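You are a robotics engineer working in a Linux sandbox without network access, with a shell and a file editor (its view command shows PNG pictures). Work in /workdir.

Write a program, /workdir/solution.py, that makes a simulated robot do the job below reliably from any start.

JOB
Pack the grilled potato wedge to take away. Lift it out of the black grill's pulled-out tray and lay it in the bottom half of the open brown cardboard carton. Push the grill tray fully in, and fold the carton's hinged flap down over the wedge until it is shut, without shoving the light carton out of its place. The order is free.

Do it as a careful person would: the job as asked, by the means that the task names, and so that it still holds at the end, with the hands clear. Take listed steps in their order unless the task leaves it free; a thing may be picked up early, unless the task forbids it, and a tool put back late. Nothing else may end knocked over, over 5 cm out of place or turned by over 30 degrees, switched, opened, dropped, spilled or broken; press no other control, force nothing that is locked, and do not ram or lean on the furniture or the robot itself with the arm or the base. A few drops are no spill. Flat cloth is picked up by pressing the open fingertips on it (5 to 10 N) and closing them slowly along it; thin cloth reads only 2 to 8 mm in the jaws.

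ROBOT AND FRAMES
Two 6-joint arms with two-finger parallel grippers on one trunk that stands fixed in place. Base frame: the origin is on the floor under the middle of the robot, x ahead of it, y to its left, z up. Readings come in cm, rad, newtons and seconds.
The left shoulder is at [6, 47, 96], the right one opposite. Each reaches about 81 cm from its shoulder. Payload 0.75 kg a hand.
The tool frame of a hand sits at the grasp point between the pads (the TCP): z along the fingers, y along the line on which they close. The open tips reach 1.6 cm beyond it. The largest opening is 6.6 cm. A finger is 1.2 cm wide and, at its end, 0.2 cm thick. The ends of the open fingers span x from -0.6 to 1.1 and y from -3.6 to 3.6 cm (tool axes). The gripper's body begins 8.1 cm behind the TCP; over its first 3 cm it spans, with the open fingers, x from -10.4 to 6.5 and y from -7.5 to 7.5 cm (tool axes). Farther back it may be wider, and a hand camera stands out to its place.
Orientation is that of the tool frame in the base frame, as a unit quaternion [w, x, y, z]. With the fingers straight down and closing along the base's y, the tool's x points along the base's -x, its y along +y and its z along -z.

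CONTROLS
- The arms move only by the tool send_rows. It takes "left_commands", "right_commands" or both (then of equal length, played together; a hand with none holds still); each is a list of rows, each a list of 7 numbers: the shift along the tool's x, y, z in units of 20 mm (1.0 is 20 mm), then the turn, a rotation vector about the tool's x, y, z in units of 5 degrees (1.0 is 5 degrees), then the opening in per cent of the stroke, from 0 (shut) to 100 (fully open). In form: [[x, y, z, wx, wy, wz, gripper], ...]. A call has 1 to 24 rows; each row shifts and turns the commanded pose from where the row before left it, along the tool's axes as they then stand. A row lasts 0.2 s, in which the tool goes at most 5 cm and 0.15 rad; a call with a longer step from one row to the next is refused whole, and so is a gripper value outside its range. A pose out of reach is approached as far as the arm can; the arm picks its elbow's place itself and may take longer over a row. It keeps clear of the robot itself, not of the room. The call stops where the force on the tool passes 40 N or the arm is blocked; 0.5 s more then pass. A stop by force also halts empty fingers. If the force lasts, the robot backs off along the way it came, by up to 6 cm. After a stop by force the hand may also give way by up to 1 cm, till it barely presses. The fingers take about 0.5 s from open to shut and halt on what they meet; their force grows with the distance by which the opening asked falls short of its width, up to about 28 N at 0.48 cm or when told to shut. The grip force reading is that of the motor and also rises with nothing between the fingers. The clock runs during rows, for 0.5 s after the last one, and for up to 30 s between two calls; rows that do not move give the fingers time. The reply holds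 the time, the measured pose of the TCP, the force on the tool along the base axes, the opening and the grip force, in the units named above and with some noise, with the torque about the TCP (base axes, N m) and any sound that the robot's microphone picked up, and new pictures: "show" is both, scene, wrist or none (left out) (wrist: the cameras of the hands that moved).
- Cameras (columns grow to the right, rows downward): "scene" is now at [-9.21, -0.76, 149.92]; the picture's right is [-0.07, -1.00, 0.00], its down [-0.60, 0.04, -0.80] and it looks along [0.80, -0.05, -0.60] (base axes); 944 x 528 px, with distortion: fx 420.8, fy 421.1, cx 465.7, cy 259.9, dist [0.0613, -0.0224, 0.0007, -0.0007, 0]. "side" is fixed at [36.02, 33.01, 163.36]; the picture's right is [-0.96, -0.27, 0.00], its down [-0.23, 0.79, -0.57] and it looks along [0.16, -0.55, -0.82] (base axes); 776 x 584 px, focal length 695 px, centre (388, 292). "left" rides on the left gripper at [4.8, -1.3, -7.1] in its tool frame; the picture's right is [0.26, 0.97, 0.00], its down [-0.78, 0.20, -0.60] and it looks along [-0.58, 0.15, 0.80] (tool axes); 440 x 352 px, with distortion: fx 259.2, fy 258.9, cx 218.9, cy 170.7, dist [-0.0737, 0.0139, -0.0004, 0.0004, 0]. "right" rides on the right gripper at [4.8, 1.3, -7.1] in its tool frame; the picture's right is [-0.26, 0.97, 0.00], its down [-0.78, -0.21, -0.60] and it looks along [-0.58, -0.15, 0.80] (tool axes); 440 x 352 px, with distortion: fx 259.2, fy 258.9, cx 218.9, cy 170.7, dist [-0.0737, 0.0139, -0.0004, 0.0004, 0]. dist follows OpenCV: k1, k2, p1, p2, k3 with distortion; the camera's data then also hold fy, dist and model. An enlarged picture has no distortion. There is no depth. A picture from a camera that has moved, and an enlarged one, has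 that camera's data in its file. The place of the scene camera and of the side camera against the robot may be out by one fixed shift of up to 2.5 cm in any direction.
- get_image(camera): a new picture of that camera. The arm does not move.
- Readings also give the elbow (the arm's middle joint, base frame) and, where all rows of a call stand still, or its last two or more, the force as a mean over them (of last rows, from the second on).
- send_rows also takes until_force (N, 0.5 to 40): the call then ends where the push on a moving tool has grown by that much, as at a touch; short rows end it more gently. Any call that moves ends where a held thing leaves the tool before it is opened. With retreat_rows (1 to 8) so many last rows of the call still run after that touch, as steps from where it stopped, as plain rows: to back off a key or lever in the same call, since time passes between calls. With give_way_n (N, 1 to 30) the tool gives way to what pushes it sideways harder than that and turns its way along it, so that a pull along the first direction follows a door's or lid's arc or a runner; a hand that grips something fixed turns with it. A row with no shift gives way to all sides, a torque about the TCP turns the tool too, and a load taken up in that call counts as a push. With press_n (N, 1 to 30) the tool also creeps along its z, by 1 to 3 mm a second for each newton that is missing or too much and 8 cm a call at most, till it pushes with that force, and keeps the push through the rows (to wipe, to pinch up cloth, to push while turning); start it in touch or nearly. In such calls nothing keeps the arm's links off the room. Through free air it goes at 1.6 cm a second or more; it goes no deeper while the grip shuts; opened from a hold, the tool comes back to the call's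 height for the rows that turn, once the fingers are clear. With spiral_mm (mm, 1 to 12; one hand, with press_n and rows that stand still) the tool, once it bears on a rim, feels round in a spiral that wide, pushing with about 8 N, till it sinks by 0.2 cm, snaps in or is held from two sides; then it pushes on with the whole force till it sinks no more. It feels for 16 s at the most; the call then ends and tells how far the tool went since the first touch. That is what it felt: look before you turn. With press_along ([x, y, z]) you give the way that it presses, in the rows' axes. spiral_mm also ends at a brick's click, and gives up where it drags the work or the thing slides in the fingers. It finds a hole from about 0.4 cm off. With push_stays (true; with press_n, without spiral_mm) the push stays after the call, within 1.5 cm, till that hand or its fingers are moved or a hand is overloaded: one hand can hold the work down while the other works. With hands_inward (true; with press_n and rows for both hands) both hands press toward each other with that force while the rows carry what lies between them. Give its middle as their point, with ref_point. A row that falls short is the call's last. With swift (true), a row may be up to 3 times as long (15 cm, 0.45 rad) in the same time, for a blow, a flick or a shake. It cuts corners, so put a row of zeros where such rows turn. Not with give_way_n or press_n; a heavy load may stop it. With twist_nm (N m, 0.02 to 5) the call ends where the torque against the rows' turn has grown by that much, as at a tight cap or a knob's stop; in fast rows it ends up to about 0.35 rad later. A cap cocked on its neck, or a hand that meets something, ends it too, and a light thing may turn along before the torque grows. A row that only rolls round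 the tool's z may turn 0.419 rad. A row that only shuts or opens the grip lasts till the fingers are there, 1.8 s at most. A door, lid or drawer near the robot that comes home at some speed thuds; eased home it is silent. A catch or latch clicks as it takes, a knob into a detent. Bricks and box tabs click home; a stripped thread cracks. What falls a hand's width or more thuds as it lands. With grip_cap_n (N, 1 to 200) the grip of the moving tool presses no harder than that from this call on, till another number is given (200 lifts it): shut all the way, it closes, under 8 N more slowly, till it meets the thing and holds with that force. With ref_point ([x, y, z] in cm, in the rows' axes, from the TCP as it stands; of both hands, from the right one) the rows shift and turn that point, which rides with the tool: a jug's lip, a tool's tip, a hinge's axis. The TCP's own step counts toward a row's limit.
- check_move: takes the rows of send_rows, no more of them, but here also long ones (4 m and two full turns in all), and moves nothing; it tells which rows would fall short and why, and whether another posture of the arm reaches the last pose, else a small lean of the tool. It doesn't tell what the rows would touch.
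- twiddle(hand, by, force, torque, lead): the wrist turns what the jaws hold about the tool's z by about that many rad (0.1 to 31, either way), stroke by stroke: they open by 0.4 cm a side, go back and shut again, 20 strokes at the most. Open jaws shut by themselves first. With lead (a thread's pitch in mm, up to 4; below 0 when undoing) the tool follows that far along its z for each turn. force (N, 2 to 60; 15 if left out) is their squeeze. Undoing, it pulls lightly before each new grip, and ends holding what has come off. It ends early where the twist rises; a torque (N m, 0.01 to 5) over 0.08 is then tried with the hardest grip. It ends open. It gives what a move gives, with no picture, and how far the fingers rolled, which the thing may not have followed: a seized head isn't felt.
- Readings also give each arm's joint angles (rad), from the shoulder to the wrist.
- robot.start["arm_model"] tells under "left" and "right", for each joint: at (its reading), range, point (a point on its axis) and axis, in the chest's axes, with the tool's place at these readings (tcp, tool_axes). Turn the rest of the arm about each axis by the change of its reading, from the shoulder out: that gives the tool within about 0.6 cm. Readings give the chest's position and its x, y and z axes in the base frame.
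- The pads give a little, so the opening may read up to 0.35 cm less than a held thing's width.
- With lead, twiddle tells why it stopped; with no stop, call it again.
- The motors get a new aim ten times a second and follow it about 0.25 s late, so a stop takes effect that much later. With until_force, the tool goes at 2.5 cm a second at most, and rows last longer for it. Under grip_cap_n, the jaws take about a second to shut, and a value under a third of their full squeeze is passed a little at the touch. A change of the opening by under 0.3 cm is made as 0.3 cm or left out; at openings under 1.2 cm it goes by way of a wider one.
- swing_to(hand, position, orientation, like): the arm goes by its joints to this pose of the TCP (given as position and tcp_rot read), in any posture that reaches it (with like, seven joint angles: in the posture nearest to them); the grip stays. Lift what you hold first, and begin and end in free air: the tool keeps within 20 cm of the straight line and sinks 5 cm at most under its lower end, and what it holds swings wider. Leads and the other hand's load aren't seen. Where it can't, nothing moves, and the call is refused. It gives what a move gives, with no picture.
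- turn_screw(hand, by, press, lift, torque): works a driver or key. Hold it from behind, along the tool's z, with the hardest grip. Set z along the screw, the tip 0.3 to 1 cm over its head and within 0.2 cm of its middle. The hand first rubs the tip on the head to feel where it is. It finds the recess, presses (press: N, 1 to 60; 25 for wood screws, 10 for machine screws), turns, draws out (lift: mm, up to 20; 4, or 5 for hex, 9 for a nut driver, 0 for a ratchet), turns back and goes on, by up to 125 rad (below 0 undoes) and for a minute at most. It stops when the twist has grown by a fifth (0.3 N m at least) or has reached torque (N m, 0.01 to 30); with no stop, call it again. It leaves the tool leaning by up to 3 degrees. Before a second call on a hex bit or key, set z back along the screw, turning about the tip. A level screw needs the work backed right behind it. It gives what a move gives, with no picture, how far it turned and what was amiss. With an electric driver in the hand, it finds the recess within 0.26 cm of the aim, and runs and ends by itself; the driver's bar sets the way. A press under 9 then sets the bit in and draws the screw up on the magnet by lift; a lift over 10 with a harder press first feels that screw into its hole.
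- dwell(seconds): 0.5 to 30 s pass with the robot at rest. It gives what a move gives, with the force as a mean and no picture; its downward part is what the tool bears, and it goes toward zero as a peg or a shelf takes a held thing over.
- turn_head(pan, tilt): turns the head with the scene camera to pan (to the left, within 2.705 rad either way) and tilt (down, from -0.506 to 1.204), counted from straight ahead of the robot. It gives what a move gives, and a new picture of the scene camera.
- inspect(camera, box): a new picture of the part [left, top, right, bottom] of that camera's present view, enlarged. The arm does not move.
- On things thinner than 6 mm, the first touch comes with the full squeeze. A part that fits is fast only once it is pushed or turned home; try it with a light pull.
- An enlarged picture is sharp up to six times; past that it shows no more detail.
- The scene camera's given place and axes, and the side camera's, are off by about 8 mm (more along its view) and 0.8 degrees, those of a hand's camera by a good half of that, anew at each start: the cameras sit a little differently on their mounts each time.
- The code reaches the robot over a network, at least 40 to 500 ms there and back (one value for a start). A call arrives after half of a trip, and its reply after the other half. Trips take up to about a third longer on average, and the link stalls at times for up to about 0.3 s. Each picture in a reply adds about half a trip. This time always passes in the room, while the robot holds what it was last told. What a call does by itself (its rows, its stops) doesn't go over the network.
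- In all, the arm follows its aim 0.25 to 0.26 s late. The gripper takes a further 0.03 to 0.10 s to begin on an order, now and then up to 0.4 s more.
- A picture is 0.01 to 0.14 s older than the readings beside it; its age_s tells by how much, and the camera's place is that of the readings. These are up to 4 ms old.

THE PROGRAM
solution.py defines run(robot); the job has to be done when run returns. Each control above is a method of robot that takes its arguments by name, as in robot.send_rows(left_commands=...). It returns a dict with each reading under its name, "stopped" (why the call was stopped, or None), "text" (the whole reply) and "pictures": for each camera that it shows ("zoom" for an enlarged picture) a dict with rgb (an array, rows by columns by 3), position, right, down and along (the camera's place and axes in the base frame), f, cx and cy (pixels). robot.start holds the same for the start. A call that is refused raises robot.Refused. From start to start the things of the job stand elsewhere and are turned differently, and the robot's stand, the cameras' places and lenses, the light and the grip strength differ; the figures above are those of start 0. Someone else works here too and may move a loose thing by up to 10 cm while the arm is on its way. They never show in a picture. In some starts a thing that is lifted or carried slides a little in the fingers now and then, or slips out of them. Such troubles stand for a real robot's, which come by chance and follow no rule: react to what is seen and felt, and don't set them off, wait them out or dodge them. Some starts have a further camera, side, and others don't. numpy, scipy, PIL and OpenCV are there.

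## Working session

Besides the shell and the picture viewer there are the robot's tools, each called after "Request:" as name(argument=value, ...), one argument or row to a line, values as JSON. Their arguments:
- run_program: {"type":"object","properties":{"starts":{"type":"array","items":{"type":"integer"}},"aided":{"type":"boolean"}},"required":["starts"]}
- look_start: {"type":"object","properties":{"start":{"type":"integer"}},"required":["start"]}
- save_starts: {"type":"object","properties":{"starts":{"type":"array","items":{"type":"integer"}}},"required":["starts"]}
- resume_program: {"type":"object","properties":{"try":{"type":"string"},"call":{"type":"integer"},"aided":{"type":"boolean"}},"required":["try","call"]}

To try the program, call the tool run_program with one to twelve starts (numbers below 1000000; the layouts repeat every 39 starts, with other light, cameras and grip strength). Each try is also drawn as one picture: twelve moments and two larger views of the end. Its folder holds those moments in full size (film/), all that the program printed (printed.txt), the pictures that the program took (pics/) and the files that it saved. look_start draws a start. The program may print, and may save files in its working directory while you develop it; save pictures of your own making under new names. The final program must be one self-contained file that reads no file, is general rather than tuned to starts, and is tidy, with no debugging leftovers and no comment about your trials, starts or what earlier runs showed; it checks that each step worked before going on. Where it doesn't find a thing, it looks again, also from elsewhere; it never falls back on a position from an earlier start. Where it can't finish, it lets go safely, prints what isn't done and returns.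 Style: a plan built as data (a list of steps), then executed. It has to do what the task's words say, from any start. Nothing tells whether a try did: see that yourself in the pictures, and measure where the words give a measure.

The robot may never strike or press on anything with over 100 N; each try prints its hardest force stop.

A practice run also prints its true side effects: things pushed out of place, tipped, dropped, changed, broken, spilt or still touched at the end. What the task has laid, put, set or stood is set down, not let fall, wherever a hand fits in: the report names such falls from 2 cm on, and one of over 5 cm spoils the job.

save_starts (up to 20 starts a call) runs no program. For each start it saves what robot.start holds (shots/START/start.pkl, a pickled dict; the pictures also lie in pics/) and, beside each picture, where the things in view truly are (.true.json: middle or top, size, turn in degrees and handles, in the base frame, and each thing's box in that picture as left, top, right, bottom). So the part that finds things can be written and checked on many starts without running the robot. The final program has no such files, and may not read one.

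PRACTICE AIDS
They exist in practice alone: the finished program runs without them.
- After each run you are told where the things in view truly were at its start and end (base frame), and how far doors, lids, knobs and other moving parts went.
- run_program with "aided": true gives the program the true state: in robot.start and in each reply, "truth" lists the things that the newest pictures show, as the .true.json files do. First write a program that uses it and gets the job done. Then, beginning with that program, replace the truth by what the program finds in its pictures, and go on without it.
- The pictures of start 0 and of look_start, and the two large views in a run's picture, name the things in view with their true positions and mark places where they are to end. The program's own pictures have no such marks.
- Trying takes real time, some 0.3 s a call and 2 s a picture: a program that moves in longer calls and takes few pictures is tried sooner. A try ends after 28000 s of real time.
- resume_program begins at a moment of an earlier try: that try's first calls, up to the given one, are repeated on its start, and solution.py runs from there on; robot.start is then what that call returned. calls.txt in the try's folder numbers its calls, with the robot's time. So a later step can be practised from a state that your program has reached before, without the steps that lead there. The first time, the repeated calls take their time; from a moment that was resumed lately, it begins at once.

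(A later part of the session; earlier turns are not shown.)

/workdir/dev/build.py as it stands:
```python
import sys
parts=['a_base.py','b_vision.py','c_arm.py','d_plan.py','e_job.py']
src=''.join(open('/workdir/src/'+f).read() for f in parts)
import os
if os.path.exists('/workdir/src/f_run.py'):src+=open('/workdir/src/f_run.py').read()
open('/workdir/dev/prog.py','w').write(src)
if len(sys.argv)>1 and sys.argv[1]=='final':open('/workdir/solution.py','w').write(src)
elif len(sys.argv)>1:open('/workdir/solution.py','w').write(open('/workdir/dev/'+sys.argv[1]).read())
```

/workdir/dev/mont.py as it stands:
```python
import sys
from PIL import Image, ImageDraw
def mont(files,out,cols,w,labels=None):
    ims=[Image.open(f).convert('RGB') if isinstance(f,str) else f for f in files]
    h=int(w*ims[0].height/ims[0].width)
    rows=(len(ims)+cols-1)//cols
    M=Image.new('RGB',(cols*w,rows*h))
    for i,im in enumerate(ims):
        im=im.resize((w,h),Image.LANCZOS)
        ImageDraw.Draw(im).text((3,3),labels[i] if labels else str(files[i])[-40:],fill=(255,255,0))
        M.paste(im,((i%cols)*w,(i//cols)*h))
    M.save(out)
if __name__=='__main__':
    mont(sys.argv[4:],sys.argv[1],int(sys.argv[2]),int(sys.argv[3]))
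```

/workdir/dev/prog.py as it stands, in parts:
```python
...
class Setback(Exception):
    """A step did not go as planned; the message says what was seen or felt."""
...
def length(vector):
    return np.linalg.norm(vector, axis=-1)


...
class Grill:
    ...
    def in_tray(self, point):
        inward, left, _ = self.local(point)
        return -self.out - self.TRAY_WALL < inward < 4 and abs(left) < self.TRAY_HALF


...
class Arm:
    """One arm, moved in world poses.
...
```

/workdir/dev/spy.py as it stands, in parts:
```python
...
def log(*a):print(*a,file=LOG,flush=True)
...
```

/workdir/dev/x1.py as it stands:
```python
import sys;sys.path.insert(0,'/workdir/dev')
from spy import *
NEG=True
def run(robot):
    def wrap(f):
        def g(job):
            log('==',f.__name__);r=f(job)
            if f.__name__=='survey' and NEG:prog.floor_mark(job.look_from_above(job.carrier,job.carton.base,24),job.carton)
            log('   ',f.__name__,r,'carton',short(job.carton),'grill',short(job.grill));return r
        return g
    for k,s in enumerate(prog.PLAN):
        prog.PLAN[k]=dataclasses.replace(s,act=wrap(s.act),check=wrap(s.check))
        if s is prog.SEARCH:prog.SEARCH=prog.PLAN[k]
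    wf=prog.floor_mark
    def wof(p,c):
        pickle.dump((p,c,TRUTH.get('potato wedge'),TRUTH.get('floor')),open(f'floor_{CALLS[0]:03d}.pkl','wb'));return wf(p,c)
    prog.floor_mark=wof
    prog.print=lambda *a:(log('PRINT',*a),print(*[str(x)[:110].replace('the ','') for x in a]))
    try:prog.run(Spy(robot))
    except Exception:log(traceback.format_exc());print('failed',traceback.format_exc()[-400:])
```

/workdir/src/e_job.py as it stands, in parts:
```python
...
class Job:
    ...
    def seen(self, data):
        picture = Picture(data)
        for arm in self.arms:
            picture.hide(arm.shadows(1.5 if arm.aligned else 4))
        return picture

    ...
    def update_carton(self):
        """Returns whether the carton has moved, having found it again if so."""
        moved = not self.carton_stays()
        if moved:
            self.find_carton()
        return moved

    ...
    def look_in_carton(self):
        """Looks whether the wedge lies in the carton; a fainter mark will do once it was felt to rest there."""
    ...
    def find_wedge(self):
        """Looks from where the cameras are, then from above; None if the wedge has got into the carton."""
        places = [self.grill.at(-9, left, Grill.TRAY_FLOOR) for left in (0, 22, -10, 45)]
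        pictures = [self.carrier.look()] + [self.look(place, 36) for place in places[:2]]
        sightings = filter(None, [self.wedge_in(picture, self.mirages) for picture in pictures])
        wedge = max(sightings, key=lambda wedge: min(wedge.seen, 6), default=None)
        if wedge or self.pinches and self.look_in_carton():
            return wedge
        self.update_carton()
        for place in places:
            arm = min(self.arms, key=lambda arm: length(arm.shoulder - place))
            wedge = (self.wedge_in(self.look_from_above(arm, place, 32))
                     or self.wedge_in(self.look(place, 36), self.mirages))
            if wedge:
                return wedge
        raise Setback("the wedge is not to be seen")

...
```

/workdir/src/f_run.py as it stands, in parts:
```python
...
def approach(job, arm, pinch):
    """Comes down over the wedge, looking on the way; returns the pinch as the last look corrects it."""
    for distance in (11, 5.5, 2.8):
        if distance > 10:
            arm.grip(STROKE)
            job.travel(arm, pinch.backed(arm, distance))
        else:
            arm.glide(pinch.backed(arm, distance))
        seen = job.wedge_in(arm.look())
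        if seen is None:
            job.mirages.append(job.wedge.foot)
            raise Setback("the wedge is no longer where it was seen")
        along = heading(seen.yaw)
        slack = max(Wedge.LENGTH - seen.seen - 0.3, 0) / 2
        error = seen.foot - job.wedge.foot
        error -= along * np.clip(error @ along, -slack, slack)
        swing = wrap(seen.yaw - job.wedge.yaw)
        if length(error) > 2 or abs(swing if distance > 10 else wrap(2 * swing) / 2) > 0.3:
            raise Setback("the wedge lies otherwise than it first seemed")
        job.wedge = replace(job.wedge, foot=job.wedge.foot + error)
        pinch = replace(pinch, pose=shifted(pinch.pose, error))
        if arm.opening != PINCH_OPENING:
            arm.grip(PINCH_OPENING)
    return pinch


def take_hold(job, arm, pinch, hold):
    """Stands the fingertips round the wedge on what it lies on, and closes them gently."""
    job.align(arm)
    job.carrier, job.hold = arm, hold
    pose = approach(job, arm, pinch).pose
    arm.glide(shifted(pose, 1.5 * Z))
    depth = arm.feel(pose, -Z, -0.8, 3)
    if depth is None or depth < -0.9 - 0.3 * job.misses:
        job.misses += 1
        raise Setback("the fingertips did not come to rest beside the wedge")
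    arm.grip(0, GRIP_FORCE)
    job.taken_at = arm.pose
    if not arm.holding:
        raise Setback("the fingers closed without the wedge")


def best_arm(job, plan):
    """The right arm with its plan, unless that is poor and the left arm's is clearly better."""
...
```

```bash
cd /workdir; python3 - <<'EOF'
e=open('src/e_job.py').read()
e=e.replace('''        if wedge or self.pinches and self.look_in_carton():
            return wedge
        self.update_carton()
''','''        if self.pinches and not (wedge and self.grill.in_tray(wedge.foot)) and self.look_in_carton():
            return None
        if wedge:
            return wedge
''')
open('src/e_job.py','w').write(e)
f=open('src/f_run.py').read()
f=f.replace('''        if seen is None:
            job.mirages''','''        if seen is None or length(seen.foot - job.wedge.foot) > 4:
            job.mirages''')
open('src/f_run.py','w').write(f)
s=open('dev/spy.py').read()
s+='''
_cal=prog.Arm.calibrate
def cal(a,p,f):
    _cal(a,p,f);log('> calibrate',a.side,np.degrees(a.bias),a.offset)
prog.Arm.calibrate=cal
'''
open('dev/spy.py','w').write(s)
EOF
python3 dev/build.py x1.py; cd dev; python3 t_plan.py 2>&1 | tail -22 | cut -c1-160
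```

```text
[-0.39  0.   -1.79] [ 0.19  0.   -1.62]
0 grasp c0.16 4.7 p-0.60 s0.7 skew0.2| lay c0.34 4.0 dyaw 0.8 span 56.9| carry n35 z88.7 c0.37 minx -27 t 1.8 0.3
1 grasp c0.00 0.5 p0.15 s0.0 skew0.0| lay c0.08 0.1 dyaw 1.2 span 54.9| carry n22 z86.6 c0.35 minx -18 t 3.3 0.3
2 grasp c0.11 4.5 p0.45 s0.0 skew0.4| lay c0.24 1.6 dyaw 2.0 span 53.5| carry n26 z87.5 c0.39 minx -11 t 2.9 0.6
3 grasp c0.00 0.1 p0.00 s0.0 skew0.0| lay c0.02 1.2 dyaw 2.4 span 54.7| carry n27 z86.5 c0.37 minx -10 t 3.6 0.2
4 grasp c0.11 1.6 p0.45 s0.0 skew-0.0| lay c0.13 0.7 dyaw 0.2 span 54.5| carry n26 z93.8 c0.00 minx -19 t 5.2 1.6
5 grasp c0.00 0.1 p0.00 s0.0 skew0.0| lay c0.08 0.5 dyaw -1.0 span 53.3| carry n19 z86.5 c0.36 minx -16 t 4.9 0.2
6 grasp c0.01 0.4 p0.00 s0.0 skew0.0| lay c0.00 0.4 dyaw -2.1 span 49.3| carry n29 z92.8 c0.00 minx -16 t 4.4 1.5
7 grasp c0.01 1.1 p0.30 s-0.7 skew0.0| lay c0.06 0.2 dyaw -0.5 span 40.4| carry n17 z87.3 c0.39 minx -15 t 4.9 0.2
8 grasp c0.12 1.9 p0.45 s-0.7 skew0.0| lay c0.00 1.1 dyaw 1.7 span 44.1| carry n20 z87.8 c0.33 minx -20 t 3.9 0.2
9 grasp c0.53 10.6 p0.60 s-1.3 skew0.0| lay c0.22 3.5 dyaw 1.0 span 55.9| carry n23 z95.0 c0.00 minx -7 t 2.2 1.2
10 grasp c0.00 0.2 p0.00 s0.0 skew-0.0| lay c0.03 0.1 dyaw 0.9 span 41.6| carry n20 z86.5 c0.39 minx -16 t 4.9 0.2
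11 grasp c0.00 1.0 p0.30 s0.0 skew0.0| lay c0.08 0.7 dyaw -0.9 span 56.5| carry n29 z93.4 c0.22 minx -12 t 2.2 1.5
12 grasp c0.20 1.9 p0.30 s-0.7 skew0.0| lay c0.00 0.6 dyaw 0.6 span 49.2| carry n20 z87.3 c0.35 minx -11 t 3.4 0.1
13 grasp c0.00 0.1 p0.00 s0.0 skew-0.0| lay c0.06 0.7 dyaw -1.5 span 48.0| carry n17 z86.5 c0.38 minx -11 t 5.9 0.2
14 grasp c0.34 6.0 p0.75 s-0.7 skew-0.0| lay c0.20 2.4 dyaw 0.5 span 44.7| carry n20 z88.8 c0.35 minx -17 t 4.6 0.3
15 grasp c0.00 0.8 p0.45 s0.0 skew0.0| lay c0.12 0.3 dyaw -0.3 span 55.7| carry n22 z89.8 c0.00 minx -23 t 2.4 0.3
16 grasp c0.00 0.6 p0.30 s0.0 skew0.0| lay c0.00 0.4 dyaw -0.4 span 55.8| carry n20 z87.1 c0.38 minx -21 t 2.4 0.2
17 grasp c0.00 0.3 p-0.15 s0.0 skew-0.0| lay c0.00 1.1 dyaw 1.2 span 55.5| carry n27 z86.8 c0.37 minx -22 t 2.5 0.2
18 grasp c0.17 0.7 p0.15 s0.0 skew0.0| lay c0.05 0.1 dyaw -2.0 span 52.0| carry n23 z86.6 c0.35 minx -23 t 3.1 0.2
19 grasp c0.14 0.4 p0.15 s0.0 skew0.0| lay c0.08 0.1 dyaw -0.0 span 46.3| carry n21 z86.6 c0.35 minx -11 t 4.0 0.1
```

Request:
run_program(
  starts=[7,10,11,13,14,15],
  aided=true,
)

```text
start 7: the program ran to its end; ended at 174 s after 130 calls; force stops 0; side effects: none; picture: runs/023_start7/film.png
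truly, at the start (base frame, cm): potato wedge middle [35.8, -20.8, 82.7], turned -135.0 degrees; burger box top [30.4, -6.2, 80.2], turned 19.0 degrees; grill tray middle [35.2, -35.2, 82.2], slid to 17.0 (shut 0.0, open 19.0); burger box lid middle [26.7, 4.4, 89.0], turned to 110.2 degrees (shut 0.0, open 165.0); mince toast middle [38.0, 77.0, 97.8], turned -20.0 degrees; glass plate middle [38.0, 77.0, 96.7], turned -90.0 degrees; baking tray middle [48.5, 77.5, 96.2], turned 0.0 degrees; party grill middle [56.5, -34.0, 84.6], turned -86.0 degrees; tongs middle [57.1, 77.9, 97.5], turned -20.0 degrees; food box middle [57.8, 78.5, 98.9], turned 0.0 degrees; burger box middle [30.4, -6.2, 81.8], turned 19.0 degrees; olive tongs middle [61.6, 20.4, 90.7], turned -85.0 degrees; tongs arm middle [59.1, 79.6, 97.4], turned to -0.0 degrees (shut 0.0, open 15.0); white cheese piece middle [33.0, 20.0, 81.5], turned -90.0 degrees; olive tongs arm middle [59.7, 18.5, 88.8], turned to -0.0 degrees (shut 0.0, open 7.0); pail lid middle [60.8, 13.4, 95.9], turned -90.0 degrees
truly, at the end (base frame, cm): potato wedge middle [30.2, -6.4, 81.1], turned -116.0 degrees; burger box top [30.6, -6.3, 80.2], turned 19.0 degrees; grill tray middle [52.2, -34.0, 82.2], slid to 0.0 (shut 0.0, open 19.0); burger box lid middle [30.6, -6.4, 86.2], turned to -0.0 degrees (shut 0.0, open 165.0); mince toast middle [38.0, 77.0, 97.8], turned -20.0 degrees; glass plate middle [38.0, 77.0, 96.7], turned -90.0 degrees; baking tray middle [48.5, 77.5, 96.2], turned 0.0 degrees; party grill middle [56.5, -34.0, 84.6], turned -86.0 degrees; white cheese piece middle [33.0, 20.0, 81.5], turned -90.0 degrees; olive tongs middle [61.6, 20.4, 90.7], turned -85.0 degrees; tongs middle [57.1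, 77.9, 97.5], turned -20.0 degrees
truly, parts that move: grill tray slides from 0 (shut) to 190 (open) mm: 170 at the start, -0 to 170 on the way, 0 at the end; burger box lid turns from 0 (shut) to 165 (open) degrees: 110.2 at the start, -0 to 110.6 on the way, -0 at the end; tongs arm turns from 0 (shut) to 15 (open) degrees: -0 at the start, -0 to -0 on the way, -0 at the end; olive tongs arm turns from 0 (shut) to 7 (open) degrees: -0 at the start, -0 to -0 on the way, -0 at the end; grill switch turns from -26 (shut) to 26 (open) degrees: -26 at the start, -26 to -26 on the way, -26 at the end; waffle iron lid turns from 0 (shut) to 84 (open) degrees: -0 at the start, -0 to -0 on the way, -0 at the end
Done: wedge is in carton, tray is in and flap is shut.

start 10: the program ran to its end; ended at 171 s after 131 calls; force stops 0; side effects: none; picture: runs/023_start10/film.png
truly, at the start (base frame, cm): potato wedge middle [37.8, -24.9, 82.7], turned 143.0 degrees; burger box top [28.1, -9.0, 80.2], turned 16.0 degrees; grill tray middle [35.2, -35.2, 82.2], slid to 17.0 (shut 0.0, open 19.0); burger box lid middle [25.0, 1.8, 89.0], turned to 110.2 degrees (shut 0.0, open 165.0); mince toast middle [38.0, 77.0, 97.8], turned -20.0 degrees; glass plate middle [38.0, 77.0, 96.7], turned -90.0 degrees; baking tray middle [48.5, 77.5, 96.2], turned 0.0 degrees; tongs middle [57.1, 77.9, 97.5], turned -20.0 degrees; white cheese piece middle [33.0, 20.0, 81.5], turned -90.0 degrees; olive tongs middle [61.6, 20.4, 90.7], turned -85.0 degrees; food box middle [57.8, 78.5, 98.9], turned 0.0 degrees; olive tongs arm middle [59.7, 18.5, 88.8], turned to -0.0 degrees (shut 0.0, open 7.0); tongs arm middle [59.1, 79.6, 97.4], turned to -0.0 degrees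 (shut 0.0, open 15.0); pail lid middle [60.8, 13.4, 95.9], turned -90.0 degrees; olives pail middle [61.0, 16.8, 87.5], turned -28.0 degrees; pail handle middle [27.4, 76.5, 75.2], turned to -0.0 degrees (shut 0.0, open 234.0)
truly, at the end (base frame, cm): potato wedge middle [28.7, -9.4, 81.1], turned 151.0 degrees; burger box top [28.3, -9.1, 80.2], turned 17.0 degrees; grill tray middle [52.2, -34.0, 82.2], slid to 0.0 (shut 0.0, open 19.0); burger box lid middle [28.3, -9.1, 86.2], turned to -0.0 degrees (shut 0.0, open 165.0); mince toast middle [38.0, 77.0, 97.8], turned -20.0 degrees; glass plate middle [38.0, 77.0, 96.7], turned -90.0 degrees; baking tray middle [48.5, 77.5, 96.2], turned 0.0 degrees; white cheese piece middle [33.0, 20.0, 81.5], turned -90.0 degrees; party grill middle [56.5, -34.0, 84.6], turned -86.0 degrees; olive tongs middle [61.6, 20.4, 90.7], turned -85.0 degrees; tongs middle [57.1, 77.9, 97.5], turned -20.0 degrees; olive tongs arm middle [59.7, 18.5, 88.8], turned to -0.0 degrees (shut 0.0, open 7.0); pail lid middle [60.8, 13.4, 95.9], turned -90.0 degrees
truly, parts that move: grill tray slides from 0 (shut) to 190 (open) mm: 170 at the start, -0 to 170 on the way, 0 at the end; burger box lid turns from 0 (shut) to 165 (open) degrees: 110.2 at the start, -0 to 110.5 on the way, -0 at the end; olive tongs arm turns from 0 (shut) to 7 (open) degrees: -0 at the start, -0 to -0 on the way, -0 at the end; tongs arm turns from 0 (shut) to 15 (open) degrees: -0 at the start, -0 to -0 on the way, -0 at the end; pail handle turns from 0 (shut) to 234 (open) degrees: -0 at the start, -0 to -0 on the way, -0 at the end; waffle iron lid turns from 0 (shut) to 84 (open) degrees: -0 at the start, -0 to -0 on the way, -0 at the end
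Done: wedge is in carton, tray is in and flap is shut.

start 11: the program ran to its end; ended at 197 s after 130 calls; force stops 0; side effects: none; picture: runs/023_start11/film.png
truly, at the start (base frame, cm): potato wedge middle [37.5, -22.9, 82.7], turned -127.0 degrees; burger box top [40.1, 4.3, 80.2], turned 161.0 degrees; grill tray middle [40.2, -35.2, 82.2], slid to 17.0 (shut 0.0, open 19.0); burger box lid middle [36.4, -6.4, 89.0], turned to 110.2 degrees (shut 0.0, open 165.0); burger box middle [40.1, 4.3, 81.8], turned 161.0 degrees; white cheese piece middle [38.0, 20.0, 81.5], turned -90.0 degrees; party grill middle [61.5, -34.0, 84.6], turned -86.0 degrees; pail lid middle [65.8, 13.4, 95.9], turned -90.0 degrees; waffle iron lid middle [63.2, -3.5, 86.5], turned to -0.0 degrees (shut 0.0, open 84.0); waffle iron middle [62.8, -3.5, 83.0], turned -90.0 degrees; olive tongs arm middle [64.7, 18.5, 88.8], turned to -0.0 degrees (shut 0.0, open 7.0)
truly, at the end (base frame, cm): potato wedge middle [40.5, 5.8, 81.1], turned -170.0 degrees; grill tray middle [57.2, -34.1, 82.2], slid to 0.0 (shut 0.0, open 19.0); burger box lid middle [40.3, 4.3, 86.2], turned to -0.0 degrees (shut 0.0, open 165.0); mince toast middle [43.0, 77.0, 97.8], turned -20.0 degrees; glass plate middle [43.0, 77.0, 96.7], turned -90.0 degrees; white cheese piece middle [38.0, 20.0, 81.5], turned -90.0 degrees; baking tray middle [53.5, 77.5, 96.2], turned 0.0 degrees
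truly, parts that move: grill tray slides from 0 (shut) to 190 (open) mm: 170 at the start, -0 to 170.2 on the way, 0 at the end; burger box lid turns from 0 (shut) to 165 (open) degrees: 110.2 at the start, -0 to 111.5 on the way, -0 at the end; waffle iron lid turns from 0 (shut) to 84 (open) degrees: -0 at the start, -0 to -0 on the way, -0 at the end; olive tongs arm turns from 0 (shut) to 7 (open) degrees: -0 at the start, -0 to -0 on the way, -0 at the end
Done: wedge is in carton, tray is in and flap is shut.

start 13: the program ran to its end; ended at 222 s after 139 calls; force stops 0; side effects: potato wedge was let fall 3 cm into its place; picture: runs/023_start13/film.png
truly, at the start (base frame, cm): potato wedge middle [34.5, -42.0, 82.7], turned 54.0 degrees; burger box top [31.9, -10.7, 80.2], turned -41.0 degrees; grill tray middle [35.2, -40.2, 82.2], slid to 17.0 (shut 0.0, open 19.0); burger box lid middle [39.2, -2.1, 89.0], turned to 110.2 degrees (shut 0.0, open 165.0); mince toast middle [38.0, 72.0, 97.8], turned -20.0 degrees; glass plate middle [38.0, 72.0, 96.7], turned -90.0 degrees; baking tray middle [48.5, 72.5, 96.2], turned 0.0 degrees; party grill middle [56.5, -39.0, 84.6], turned -86.0 degrees; tongs middle [57.2, 72.9, 97.5], turned -20.0 degrees; food box middle [57.8, 73.5, 98.9], turned 0.0 degrees; tongs arm middle [59.2, 74.5, 97.4], turned to -0.0 degrees (shut 0.0, open 15.0); burger box middle [31.9, -10.7, 81.8], turned -41.0 degrees; olive tongs middle [61.6, 15.4, 90.7], turned -85.0 degrees; white cheese piece middle [33.0, 15.0, 81.5], turned -90.0 degrees; pail handle middle [27.4, 71.5, 75.2], turned to -0.0 degrees (shut 0.0, open 234.0); olive tongs arm middle [59.7, 13.5, 88.8], turned to -0.0 degrees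 (shut 0.0, open 7.0)
truly, at the end (base frame, cm): potato wedge middle [32.1, -14.9, 81.0], turned 91.0 degrees; burger box top [31.8, -10.6, 80.2], turned -41.0 degrees; grill tray middle [52.2, -39.1, 82.2], slid to 0.0 (shut 0.0, open 19.0); burger box lid middle [31.8, -10.6, 86.2], turned to -0.0 degrees (shut 0.0, open 165.0); baking tray middle [48.5, 72.5, 96.2], turned 0.0 degrees; party grill middle [56.5, -39.0, 84.6], turned -86.0 degrees; tongs middle [57.2, 72.9, 97.5], turned -20.0 degrees; food box middle [57.8, 73.5, 98.9], turned 0.0 degrees
truly, parts that move: grill tray slides from 0 (shut) to 190 (open) mm: 170 at the start, -0 to 170 on the way, 0 at the end; burger box lid turns from 0 (shut) to 165 (open) degrees: 110.2 at the start, -0 to 111 on the way, -0 at the end; tongs arm turns from 0 (shut) to 15 (open) degrees: -0 at the start, -0 to -0 on the way, -0 at the end; pail handle turns from 0 (shut) to 234 (open) degrees: -0 at the start, -0 to -0 on the way, -0 at the end; olive tongs arm turns from 0 (shut) to 7 (open) degrees: -0 at the start, -0 to -0 on the way, -0 at the end; grill switch turns from -26 (shut) to 26 (open) degrees: -26 at the start, -26 to -26 on the way, -26 at the end; waffle iron lid turns from 0 (shut) to 84 (open) degrees: -0 at the start, -0 to -0 on the way, -0 at the end
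lift wedge out: right arm was stopped: stopped in row 9 (right hand): held thing left tool; th
lay wedge in carton: right arm was stopped: stopped in row 14 (right hand): held thing left th
Done: wedge is in carton, tray is in and flap is shut.

start 14: the program ran to its end; ended at 229 s after 156 calls; force stops 0; side effects: none; picture: runs/023_start14/film.png
truly, at the start (base frame, cm): potato wedge middle [47.7, -21.6, 82.7], turned 15.0 degrees; burger box top [36.8, -2.1, 80.2], turned -118.0 degrees; grill tray middle [40.2, -35.2, 82.2], slid to 17.0 (shut 0.0, open 19.0); burger box lid middle [46.7, -7.4, 89.0], turned to 110.2 degrees (shut 0.0, open 165.0); burger box middle [36.8, -2.1, 81.8], turned -118.0 degrees; white cheese piece middle [38.0, 20.0, 81.5], turned -90.0 degrees; party grill middle [61.5, -34.0, 84.6], turned -86.0 degrees; pail lid middle [65.8, 13.4, 95.9], turned -90.0 degrees; waffle iron lid middle [63.2, -3.5, 86.5], turned to -0.0 degrees (shut 0.0, open 84.0); waffle iron middle [62.8, -3.5, 83.0], turned -90.0 degrees; olive tongs arm middle [64.7, 18.5, 88.8], turned to -0.0 degrees (shut 0.0, open 7.0)
truly, at the end (base frame, cm): potato wedge middle [37.3, -2.2, 81.1], turned 60.0 degrees; burger box top [36.8, -2.0, 80.2], turned -118.0 degrees; grill tray middle [57.2, -34.1, 82.2], slid to 0.0 (shut 0.0, open 19.0); burger box lid middle [36.8, -2.0, 86.2], turned to -0.0 degrees (shut 0.0, open 165.0); mince toast middle [43.0, 77.0, 97.8], turned -20.0 degrees; glass plate middle [43.0, 77.0, 96.7], turned -90.0 degrees; white cheese piece middle [38.0, 20.0, 81.5], turned -90.0 degrees; capers jar middle [54.8, 77.0, 136.4], turned 10.0 degrees; baking tray middle [53.5, 77.5, 96.2],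 turned 0.0 degrees; party grill middle [61.5, -34.0, 84.6], turned -86.0 degrees
truly, parts that move: grill tray slides from 0 (shut) to 190 (open) mm: 170 at the start, -0 to 170 on the way, 0 at the end; burger box lid turns from 0 (shut) to 165 (open) degrees: 110.2 at the start, -0 to 110.7 on the way, -0 at the end; waffle iron lid turns from 0 (shut) to 84 (open) degrees: -0 at the start, -0 to -0 on the way, -0 at the end; olive tongs arm turns from 0 (shut) to 7 (open) degrees: -0 at the start, -0 to -0 on the way, -0 at the end; grill switch turns from -26 (shut) to 26 (open) degrees: -26 at the start, -26 to -26 on the way, -26 at the end
Done: wedge is in carton, tray is in and flap is shut.

start 15: the program ran to its end; ended at 192 s after 137 calls; force stops 0; side effects: none; picture: runs/023_start15/film.png
truly, at the start (base frame, cm): potato wedge middle [54.8, -31.2, 82.7], turned -165.0 degrees; burger box top [43.5, 4.6, 80.2], turned -81.0 degrees; grill tray middle [50.2, -35.2, 82.2], slid to 17.0 (shut 0.0, open 19.0); burger box lid middle [54.6, 6.4, 89.0], turned to 110.2 degrees (shut 0.0, open 165.0); burger box middle [43.5, 4.6, 81.8], turned -81.0 degrees; white cheese piece middle [48.0, 20.0, 81.5], turned -90.0 degrees; party grill middle [71.5, -34.0, 84.6], turned -86.0 degrees
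truly, at the end (base frame, cm): potato wedge middle [44.0, 4.9, 81.1], turned -179.0 degrees; burger box top [43.6, 4.4, 80.2], turned -83.0 degrees; grill tray middle [67.2, -34.1, 82.2], slid to 0.0 (shut 0.0, open 19.0); burger box lid middle [43.5, 4.4, 86.2], turned to -0.0 degrees (shut 0.0, open 165.0); mince toast middle [53.0, 77.0, 97.8], turned -20.0 degrees; glass plate middle [53.0, 77.0, 96.7], turned -90.0 degrees; white cheese piece middle [48.0, 20.0, 81.5], turned -90.0 degrees
truly, parts that move: grill tray slides from 0 (shut) to 190 (open) mm: 170 at the start, -0 to 170 on the way, 0 at the end; burger box lid turns from 0 (shut) to 165 (open) degrees: 110.2 at the start, -0 to 110.5 on the way, -0 at the end; waffle iron lid turns from 0 (shut) to 84 (open) degrees: -0 at the start, -0 to -0 on the way, -0 at the end; olive tongs arm turns from 0 (shut) to 7 (open) degrees: -0 at the start, -0 to -0 on the way, -0 at the end
Done: wedge is in carton, tray is in and flap is shut.
```

```bash
cd /workdir; for s in 7 10 11 13 14 15; do echo -n "s$s "; grep -h "> calibrate\|> feel\|> floor_mark" runs/023_start$s/log.txt | sed 's/ \[[0-9.]*s\]//; s/> //' | tr '\n' ' '; echo; done; sed -n '/== pick_up_wedge/,/== push_tray/p' runs/023_start13/log.txt | grep -v "^    [a-z_]* \(None\|True\|False\)" | grep -v "carton_stays True" | awk '/> approach/{p=1} /PRINT lift/{print;p=0} p' | cut -c1-215 | grep -v "n1 .* w 2.[67]" | head -40
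```

```text
s7 calibrate right [ 0.29  1.74 -1.49 -1.94  4.99  2.8 ] [-0.13 -1.21 -0.78] floor_mark 0.004 feel -0.56 feel 0.63 floor_mark 0.106 feel 3.42 calibrate left [ 0.26  0.07  0.27 -1.44 -1.08 -1.13] [-1.31 -1.35 -1.19] feel -0.47 
s10 calibrate right [ 0.36 -0.26  0.73 -0.97 -2.6   1.36] [-0.46  1.5  -1.77] floor_mark 0.004 feel -0.30 feel 0.59 floor_mark 0.070 feel 3.00 feel -0.52 
s11 calibrate right [-0.9  -0.43  0.7   2.23 -1.53 -0.45] [-0.02 -1.52 -1.47] floor_mark 0.005 feel -0.42 feel 0.70 floor_mark 0.140 feel 2.48 feel -0.56 
s13 calibrate right [-1.84  0.41 -0.2   2.9   0.98  4.8 ] [ 0.58 -1.02 -0.7 ] floor_mark 0.004 feel -0.49 feel -0.52 floor_mark 0.121 feel 1.95 calibrate left [ 0.4   0.3  -0.09 -1.59  0.13  2.81] [ 1.01  0.15 -0.78] feel -0.42 
s14 calibrate right [ 0.85 -0.37  0.48 -1.57 -1.27 -0.47] [-1.13  0.67 -0.44] floor_mark 0.008 feel -0.172 feel -0.23 feel 0.80 floor_mark 0.110 feel 3.06 feel -0.38 
s15 calibrate right [-0.36  0.75 -0.56  1.44  1.32 -3.11] [ 1.43 -0.14 -0.52] floor_mark 0.006 feel -0.106 feel 1.03 floor_mark 0.042 feel 2.11 calibrate left [-0.03  0.35 -0.12  0.99  0.18 -0.46] [ 1.    0.33 -0.82] feel -0.31 
> approach Move([ 35.03 -42.1   82.54   0.94   0.17  -0.12], [0. 0. 1.], 0.000, 0.087) [0.2s]
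  #34 54.3 r n2 [ 34.92 -40.54  84.98] F [0. 2. 8.] w 2.7 0.0  
> feel -0.49 [0.0s]
  #42 64.0 r n6 [ 34.83 -40.61  84.06] F [3. 1. 0.] w 1.36 4.6   wedge.centre=[34.7, -42.1, 82.7]  tray.now=16.94
  #43 66.9 r n10 [ 34.83 -40.67  85.69] F [-3. -1. -1.] w 0.0 2.2 stopped in row 9 (right hand): the held thing left the tool; the commanded pose is now the measured one ['stopped in row 9 (right hand): the held thi
PRINT lift the wedge out: the right arm was stopped: stopped in row 9 (right hand): the held thing left the tool; the commanded pose is now the measured one
> approach Move([ 35.1  -42.35  82.59   0.93   0.21  -0.16], [0. 0. 1.], 0.000, 0.23) [0.2s]
  #60 91.4 r n2 [ 34.92 -40.59  85.14] F [1. 2. 8.] w 2.66 0.1  
> feel -0.52 [0.0s]
  #68 101.1 r n6 [ 34.91 -40.79  84.17] F [ 1. -1.  1.] w 1.3 3.9   wedge.centre=[35.1, -42.3, 82.8]  tray.now=16.86
  #69 103.9 r n10 [ 34.83 -40.88  86.13] F [  1.   1. -12.] w 1.26 2.6   wedge.centre=[35.0, -42.3, 84.6]
== wedge_held
  #70 104.8 r n1 [ 34.86 -40.87  86.16] F [  2.   0. -11.] w 1.26 2.5   wedge.centre=[35.0, -42.3, 84.7]
== lay_wedge
  #71 inspect
> plan_carry 15 [ 35.05 -42.52  85.19   0.92   0.21  -0.17] [ 33.7  -25.41  85.17   1.41   0.23  -0.04] [ 32.54 -10.75  85.18   1.83   0.25   0.07] end [ 32.54 -10.75  80.73   1.83   0.25   0.07] offset [ 0.58 -1.02
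  #72 108.0 r n2 [ 34.95 -40.85  86.24] F [  1.   1. -10.] w 1.26 2.9   wedge.centre=[35.1, -42.3, 84.8]
  #73 112.0 r n14 [31.72 -9.75 86.41] F [ 0.  0. -1.] w 0.0 0.1 stopped in row 14 (right hand): the held thing left the tool; the commanded pose is now the measured one ['stopped in row 14 (right hand): the held thi
PRINT lay the wedge in the carton: the right arm was stopped: stopped in row 14 (right hand): the held thing left the tool; the commanded pose is now the measured one
  #74 114.0 r n6 [31.7  -9.76 94.52] F [  0.   2. -10.] w 0.0 0.0  
== make_room
  #75 inspect
  #76 115.6 r n1 [31.75 -9.75 94.6 ] F [ 1.  2. -8.] w 0.0 0.0  
  #77 inspect
  #78 inspect
> wedge_in None [0.0s]
> wedge_in None [0.0s]
> wedge_in None [0.0s]
  #79 inspect
> plan_view [ 29.33 -13.2   93.77   0.95   0.     0.  ] [0.0s]
  #80 120.1 r n10 [ 28.89 -11.7   94.91] F [-2. -3.  1.] w 0.0 0.0  
  #81 121.1 r n1 [ 28.48 -11.88  94.77] F [ -7. -13.  -3.] w 0.0 0.0  
  #82 122.7 r n2 [ 28.4  -11.82  94.77] F [-2. -3.  3.] w 6.59 0.1  
  #83 123.6 r n1 [ 28.38 -11.8   94.76] F [-1. -2.  2.] w 6.59 0.0  
> floor_mark 0.121 [0.1s]
== has_room
== push_tray
```

```bash
cd /workdir; python3 - <<'EOF'
f=open('src/f_run.py').read()
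f=f.replace('''    job.taken_at = arm.pose
    if not arm.holding:
        raise Setback("the fingers closed without the wedge")
''','''    if not arm.holding:
        raise Setback("the fingers closed without the wedge")
    arm.offset = arm.offset + np.clip(depth, -0.8, 0.4) * Z
    job.taken_at = arm.pose
''')
f=f.replace('''    """Stands the fingertips round the wedge on what it lies on, and closes them gently."""''','''    """Stands the fingertips round the wedge, which also tells their true height, and closes them gently."""''')
open('src/f_run.py','w').write(f)
EOF
python3 dev/build.py x1.py
```

```text
(no output)
```

Request:
run_program(
  starts=[16,17,18,19,43,48],
  aided=true,
)

```text
start 16: the program ran to its end; ended at 239 s after 180 calls; force stops 0; side effects: none; picture: runs/024_start16/film.png
truly, at the start (base frame, cm): potato wedge middle [34.6, -33.6, 82.7], turned -111.0 degrees; burger box top [36.5, 6.9, 80.2], turned -26.0 degrees; grill tray middle [40.2, -35.2, 82.2], slid to 17.0 (shut 0.0, open 19.0); burger box lid middle [41.4, 17.1, 89.0], turned to 110.2 degrees (shut 0.0, open 165.0); burger box middle [36.5, 6.9, 81.8], turned -26.0 degrees; white cheese piece middle [38.0, 20.0, 81.5], turned -90.0 degrees; pail lid middle [65.8, 13.4, 95.9], turned -90.0 degrees; waffle iron lid middle [63.2, -3.5, 86.5], turned to -0.0 degrees (shut 0.0, open 84.0); olive tongs arm middle [64.7, 18.5, 88.8], turned to -0.0 degrees (shut 0.0, open 7.0)
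truly, at the end (base frame, cm): potato wedge middle [36.7, 7.5, 81.1], turned -137.0 degrees; burger box top [36.6, 6.7, 80.2], turned -25.0 degrees; grill tray middle [57.2, -34.0, 82.2], slid to 0.0 (shut 0.0, open 19.0); burger box lid middle [36.5, 6.6, 86.2], turned to -0.0 degrees (shut 0.0, open 165.0); mince toast middle [43.0, 77.0, 97.8], turned -20.0 degrees; glass plate middle [43.0, 77.0, 96.7], turned -90.0 degrees; white cheese piece middle [38.0, 20.0, 81.5], turned -90.0 degrees; baking tray middle [53.5, 77.5, 96.2], turned 0.0 degrees; party grill middle [61.5, -34.0, 84.6], turned -86.0 degrees
truly, parts that move: grill tray slides from 0 (shut) to 190 (open) mm: 170 at the start, -0 to 170 on the way, 0 at the end; burger box lid turns from 0 (shut) to 165 (open) degrees: 110.2 at the start, -0 to 110.7 on the way, -0 at the end; waffle iron lid turns from 0 (shut) to 84 (open) degrees: -0 at the start, -0 to -0 on the way, -0 at the end; olive tongs arm turns from 0 (shut) to 7 (open) degrees: -0 at the start, -0 to -0 on the way, -0 at the end; grill switch turns from -26 (shut) to 26 (open) degrees: -26 at the start, -26 to -26 on the way, -26 at the end
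lift wedge out: right arm was stopped: stopped in row 10 (right hand): held thing left tool; t
lift wedge out: right arm was stopped: stopped in row 10 (right hand): held thing left tool; t
Done: wedge is in carton, tray is in and flap is shut.

start 17: the program ran to its end; ended at 211 s after 166 calls; force stops 0; side effects: none; picture: runs/024_start17/film.png
truly, at the start (base frame, cm): potato wedge middle [41.6, -29.8, 82.7], turned 82.0 degrees; burger box top [47.9, -3.9, 80.2], turned -4.0 degrees; grill tray middle [45.2, -35.2, 82.2], slid to 17.0 (shut 0.0, open 19.0); burger box lid middle [48.7, 7.3, 89.0], turned to 110.2 degrees (shut 0.0, open 165.0); burger box middle [47.9, -3.9, 81.8], turned -4.0 degrees; white cheese piece middle [43.0, 20.0, 81.5], turned -90.0 degrees; waffle iron lid middle [68.2, -3.5, 86.5], turned to -0.0 degrees (shut 0.0, open 84.0); pail lid middle [70.8, 13.4, 95.9], turned -90.0 degrees
truly, at the end (base frame, cm): potato wedge middle [47.5, -3.5, 81.1], turned 150.0 degrees; burger box top [48.0, -4.0, 80.2], turned -4.0 degrees; grill tray middle [62.2, -34.0, 82.2], slid to 0.0 (shut 0.0, open 19.0); burger box lid middle [47.9, -4.1, 86.2], turned to -0.0 degrees (shut 0.0, open 165.0); mince toast middle [48.0, 77.0, 97.8], turned -20.0 degrees; glass plate middle [48.0, 77.0, 96.7], turned -90.0 degrees; white cheese piece middle [43.0, 20.0, 81.5], turned -90.0 degrees
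truly, parts that move: grill tray slides from 0 (shut) to 190 (open) mm: 170 at the start, 0 to 170 on the way, 0 at the end; burger box lid turns from 0 (shut) to 165 (open) degrees: 110.2 at the start, -0 to 110.4 on the way, -0 at the end; waffle iron lid turns from 0 (shut) to 84 (open) degrees: -0 at the start, -0 to -0 on the way, -0 at the end; olive tongs arm turns from 0 (shut) to 7 (open) degrees: -0 at the start, -0 to -0 on the way, -0 at the end
lay wedge in carton: right arm was stopped: stopped in row 5 (right hand): held thing left the
Done: wedge is in carton, tray is in and flap is shut.

start 18: the program ran to its end; ended at 55 s after 36 calls; force stops 0; side effects: none; picture: runs/024_start18/film.png
truly, at the start (base frame, cm): potato wedge middle [43.0, -30.3, 82.7], turned -81.0 degrees; burger box top [43.1, -4.2, 80.2], turned 75.0 degrees; grill tray middle [50.2, -35.2, 82.2], slid to 17.0 (shut 0.0, open 19.0); burger box lid middle [32.2, -1.4, 89.0], turned to 110.2 degrees (shut 0.0, open 165.0); burger box middle [43.1, -4.2, 81.8], turned 75.0 degrees; white cheese piece middle [48.0, 20.0, 81.5], turned -90.0 degrees; party grill middle [71.5, -34.0, 84.6], turned -86.0 degrees
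truly, at the end (base frame, cm): potato wedge middle [43.0, -30.3, 82.7], turned -81.0 degrees; burger box top [43.1, -4.2, 80.2], turned 75.0 degrees; grill tray middle [50.2, -35.2, 82.2], slid to 17.0 (shut 0.0, open 19.0); burger box lid middle [32.2, -1.4, 89.0], turned to 110.2 degrees (shut 0.0, open 165.0); mince toast middle [53.0, 77.0, 97.8], turned -20.0 degrees; glass plate middle [53.0, 77.0, 96.7], turned -90.0 degrees; white cheese piece middle [48.0, 20.0, 81.5], turned -90.0 degrees
truly, parts that move: grill tray slides from 0 (shut) to 190 (open) mm: 170 at the start, 170 to 170 on the way, 170 at the end; burger box lid turns from 0 (shut) to 165 (open) degrees: 110.2 at the start, 110.2 to 110.2 on the way, 110.2 at the end
find carton and grill: grill and its tray are not to be seen
find carton and grill: grill and its tray are not to be seen
find carton and grill: grill and its tray are not to be seen
Not done: find carton and grill; find wedge and make room round it; lift wedge out; lay we

start 19: the program ran to its end; ended at 218 s after 155 calls; force stops 0; side effects: none; picture: runs/024_start19/film.png
truly, at the start (base frame, cm): potato wedge middle [40.9, -20.4, 82.7], turned -179.0 degrees; burger box top [35.3, -5.4, 80.2], turned 103.0 degrees; grill tray middle [40.2, -35.2, 82.2], slid to 17.0 (shut 0.0, open 19.0); burger box lid middle [24.3, -8.0, 89.0], turned to 110.2 degrees (shut 0.0, open 165.0); burger box middle [35.3, -5.4, 81.8], turned 103.0 degrees; white cheese piece middle [38.0, 20.0, 81.5], turned -90.0 degrees; party grill middle [61.5, -34.0, 84.6], turned -86.0 degrees; pail lid middle [65.8, 13.4, 95.9], turned -90.0 degrees; waffle iron lid middle [63.2, -3.5, 86.5], turned to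 -0.0 degrees (shut 0.0, open 84.0); waffle iron middle [62.8, -3.5, 83.0], turned -90.0 degrees; olive tongs arm middle [64.7, 18.5, 88.8], turned to -0.0 degrees (shut 0.0, open 7.0); olives pail middle [66.0, 16.8, 87.5], turned -28.0 degrees; olive tongs middle [66.6, 20.4, 90.7], turned -85.0 degrees
truly, at the end (base frame, cm): potato wedge middle [35.9, -5.9, 81.1], turned 166.0 degrees; burger box top [35.5, -5.8, 80.2], turned 103.0 degrees; grill tray middle [57.2, -34.0, 82.2], slid to 0.0 (shut 0.0, open 19.0); burger box lid middle [35.6, -5.8, 86.2], turned to -0.0 degrees (shut 0.0, open 165.0); glass plate middle [43.0, 77.0, 96.7], turned -90.0 degrees; white cheese piece middle [38.0, 20.0, 81.5], turned -90.0 degrees; baking tray middle [53.5, 77.5, 96.2], turned 0.0 degrees; roast peppers jar middle [62.2, 74.0, 136.6], turned -20.0 degrees
truly, parts that move: grill tray slides from 0 (shut) to 190 (open) mm: 170 at the start, -0 to 170 on the way, 0 at the end; burger box lid turns from 0 (shut) to 165 (open) degrees: 110.2 at the start, -0 to 110.7 on the way, -0 at the end; waffle iron lid turns from 0 (shut) to 84 (open) degrees: -0 at the start, -0 to -0 on the way, -0 at the end; olive tongs arm turns from 0 (shut) to 7 (open) degrees: -0 at the start, -0 to -0 on the way, -0 at the end
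Done: wedge is in carton, tray is in and flap is shut.

start 43: the program ran to its end; ended at 188 s after 124 calls; force stops 0; side effects: none; picture: runs/024_start43/film.png
truly, at the start (base frame, cm): potato wedge middle [39.0, -41.0, 82.7], turned -26.0 degrees; burger box top [36.3, -3.4, 80.2], turned 122.0 degrees; grill tray middle [35.2, -40.2, 82.2], slid to 17.0 (shut 0.0, open 19.0); burger box lid middle [26.8, -9.4, 89.0], turned to 110.2 degrees (shut 0.0, open 165.0); mince toast middle [38.0, 72.0, 97.8], turned -20.0 degrees; glass plate middle [38.0, 72.0, 96.7], turned -90.0 degrees; baking tray middle [48.5, 72.5, 96.2], turned 0.0 degrees; tongs middle [57.1, 72.9, 97.5], turned -20.0 degrees; party grill middle [56.5, -39.0, 84.6], turned -86.0 degrees; food box middle [57.8, 73.5, 98.9], turned 0.0 degrees; tongs arm middle [59.1, 74.6, 97.4], turned to -0.0 degrees (shut 0.0, open 15.0)
truly, at the end (base frame, cm): potato wedge middle [37.0, -4.3, 81.1], turned -14.0 degrees; burger box top [36.6, -3.1, 80.2], turned 122.0 degrees; grill tray middle [52.2, -39.0, 82.2], slid to 0.0 (shut 0.0, open 19.0); burger box lid middle [36.7, -3.0, 86.2], turned to -0.0 degrees (shut 0.0, open 165.0); baking tray middle [48.5, 72.5, 96.2], turned 0.0 degrees; roast peppers jar middle [57.2, 69.0, 136.6], turned -20.0 degrees; party grill middle [56.5, -39.0, 84.6], turned -86.0 degrees; tongs middle [57.1, 72.9, 97.5], turned -20.0 degrees; food box middle [57.8, 73.5, 98.9], turned 0.0 degrees; tongs arm middle [59.1, 74.6, 97.4], turned to -0.0 degrees (shut 0.0, open 15.0)
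truly, parts that move: grill tray slides from 0 (shut) to 190 (open) mm: 170 at the start, -0 to 170 on the way, 0 at the end; burger box lid turns from 0 (shut) to 165 (open) degrees: 110.2 at the start, -0 to 111.2 on the way, -0 at the end; tongs arm turns from 0 (shut) to 15 (open) degrees: -0 at the start, -0 to -0 on the way, -0 at the end; grill switch turns from -26 (shut) to 26 (open) degrees: -26 at the start, -26 to -26 on the way, -26 at the end; waffle iron lid turns from 0 (shut) to 84 (open) degrees: -0 at the start, -0 to -0 on the way, -0 at the end; olive tongs arm turns from 0 (shut) to 7 (open) degrees: -0 at the start, -0 to -0 on the way, -0 at the end
Done: wedge is in carton, tray is in and flap is shut.

start 48: the program ran to its end; ended at 227 s after 158 calls; force stops 0; side effects: none; picture: runs/024_start48/film.png
truly, at the start (base frame, cm): potato wedge middle [43.3, -26.5, 82.7], turned 167.0 degrees; burger box top [35.4, 6.9, 80.2], turned 146.0 degrees; grill tray middle [35.2, -35.2, 82.2], slid to 17.0 (shut 0.0, open 19.0); burger box lid middle [29.0, -2.4, 89.0], turned to 110.2 degrees (shut 0.0, open 165.0); burger box middle [35.4, 6.9, 81.8], turned 146.0 degrees; white cheese piece middle [33.0, 20.0, 81.5], turned -90.0 degrees; party grill middle [56.5, -34.0, 84.6], turned -86.0 degrees; pail lid middle [60.8, 13.4, 95.9], turned -90.0 degrees; waffle iron lid middle [58.2, -3.5, 86.5], turned to -0.0 degrees (shut 0.0, open 84.0); olive tongs arm middle [59.7, 18.5, 88.8], turned to -0.0 degrees (shut 0.0, open 7.0); waffle iron middle [57.8, -3.5, 83.0], turned -90.0 degrees; olive tongs middle [61.6, 20.4, 90.7], turned -85.0 degrees; olives pail middle [61.0, 16.8, 87.5], turned -28.0 degrees
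truly, at the end (base frame, cm): potato wedge middle [36.3, 8.0, 81.1], turned -177.0 degrees; burger box top [35.6, 6.5, 80.2], turned 145.0 degrees; grill tray middle [52.2, -34.0, 82.2], slid to 0.0 (shut 0.0, open 19.0); burger box lid middle [35.6, 6.6, 86.2], turned to -0.0 degrees (shut 0.0, open 165.0); baking tray middle [48.5, 77.5, 96.2], turned 0.0 degrees; party grill middle [56.5, -34.0, 84.6], turned -86.0 degrees; white cheese piece middle [33.0, 20.0, 81.5], turned -90.0 degrees; olive tongs middle [61.6, 20.4, 90.7], turned -85.0 degrees; tongs middle [57.1, 77.9, 97.5], turned -20.0 degrees
truly, parts that move: grill tray slides from 0 (shut) to 190 (open) mm: 170 at the start, 0 to 170 on the way, 0 at the end; burger box lid turns from 0 (shut) to 165 (open) degrees: 110.2 at the start, -0 to 112.3 on the way, -0 at the end; waffle iron lid turns from 0 (shut) to 84 (open) degrees: -0 at the start, -0 to -0 on the way, -0 at the end; olive tongs arm turns from 0 (shut) to 7 (open) degrees: -0 at the start, -0 to -0 on the way, -0 at the end
Done: wedge is in carton, tray is in and flap is shut.
```

```bash
cd /workdir; grep "^>" runs/024_start18/log.txt | head -16 | cut -c1-120; ls runs/024_start18/pics | grep png | head -14 | tr '\n' ' '; cd runs/024_start18/pics; python3 /workdir/dev/mont.py /tmp/m.png 2 700 010_scene.png 011_zoom.png; cd /workdir; grep -h "locate_grill\|tray_travel" runs/02[034]*/log.txt | awk '/locate/{q=$(NF-1)} /tray_t/{print q, $3, $4}' | tr -d '(),' | sort -n | tr '\n' ';'
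```

```text
> finger_offset ([-0.05 -0.39  0.38], 0.95) [0.1s]
> finger_offset ([ 0.69 -0.27 -0.24], 0.88) [0.1s]
> search_carton CartonFit(Carton([37.89 -1.53 83.54], 6.02, -0.144), [ 0. -0. -0.], 0.84, 0.88) [1.7s]
> locate_grill (Grill([ 49.56 -28.72  83.54], 0.073, 0.000), 0.26) [0.4s]
> locate_grill (Grill([ 49.56 -29.02  83.54], 0.085, 0.000), 0.32) [0.1s]
> tray_travel (11.90, 0.20) [0.0s]
> locate_grill (Grill([ 51.56 -26.02  83.54], -0.051, 0.000), 0.35) [0.3s]
> locate_grill (Grill([ 49.44 -26.1   83.54], -0.056, 0.000), 0.34) [0.1s]
> tray_travel (16.50, 0.178) [0.0s]
> locate_grill (Grill([ 52.86 -27.94  83.54], -0.003, 0.000), 0.38) [0.2s]
> locate_grill (Grill([ 49.52 -28.46  83.54], 0.040, 0.000), 0.28) [0.1s]
> tray_travel (11.30, 0.21) [0.0s]
> locate_grill (Grill([ 52.7  -27.06  83.54], -0.024, 0.000), 0.31) [0.4s]
> locate_grill (Grill([ 49.9  -28.6   83.54], 0.070, 0.000), 0.27) [0.0s]
> tray_travel (11.80, 0.22) [0.0s]
> search_carton CartonFit(Carton([37.97 -1.57 83.54], 6.02, -0.147), [-0.  0. -0.], 0.83, 0.88) [1.8s]
000_left.png 000_right.png 000_scene.png 000_side.png 003_right.png 007_left.png 008_scene.png 009_zoom.png 010_scene.png 011_zoom.png 012_scene.png 013_zoom.png 014_scene.png 015_zoom.png 0.27 11.80 0.22;0.28 11.30 0.21;0.28 11.80 0.23;0.29 11.60 0.20;0.32 11.90 0.20;0.32 16.50 0.178;0.32 16.60 0.176;0.33 11.30 0.20;0.33 11.30 0.200;0.34 16.50 0.178;0.34 18.30 0.186;0.36 16.40 0.178;0.62 -1.60 0.24;0.65 17.20 0.21;0.68 0.80 0.21;0.70 17.30 0.23;0.73 17.30 0.22;0.77 -1.50 0.29;0.77 -1.60 0.25;0.78 17.50 0.21;0.79 17.20 0.22;0.80 -1.50 0.26;0.80 -1.60 0.24;0.80 0.80 0.24;0.81 -1.60 0.24;0.82 -1.60 0.23;0.82 0.80 0.24;0.82 17.00 0.21;0.82 17.40 0.21;0.83 -1.50 0.26;0.83 -1.50 0.29;0.83 -1.60 0.28;0.83 17.30 0.22;0.83 17.80 0.20;0.84 16.80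 0.23;0.84 16.90 0.22;0.84 17.20 0.22;0.85 -1.60 0.27;0.85 -1.60 0.28;0.85 -1.60 0.28;0.85 16.70 0.24;0.86 17.00 0.24;0.86 17.10 0.23;0.86 17.20 0.23;
```

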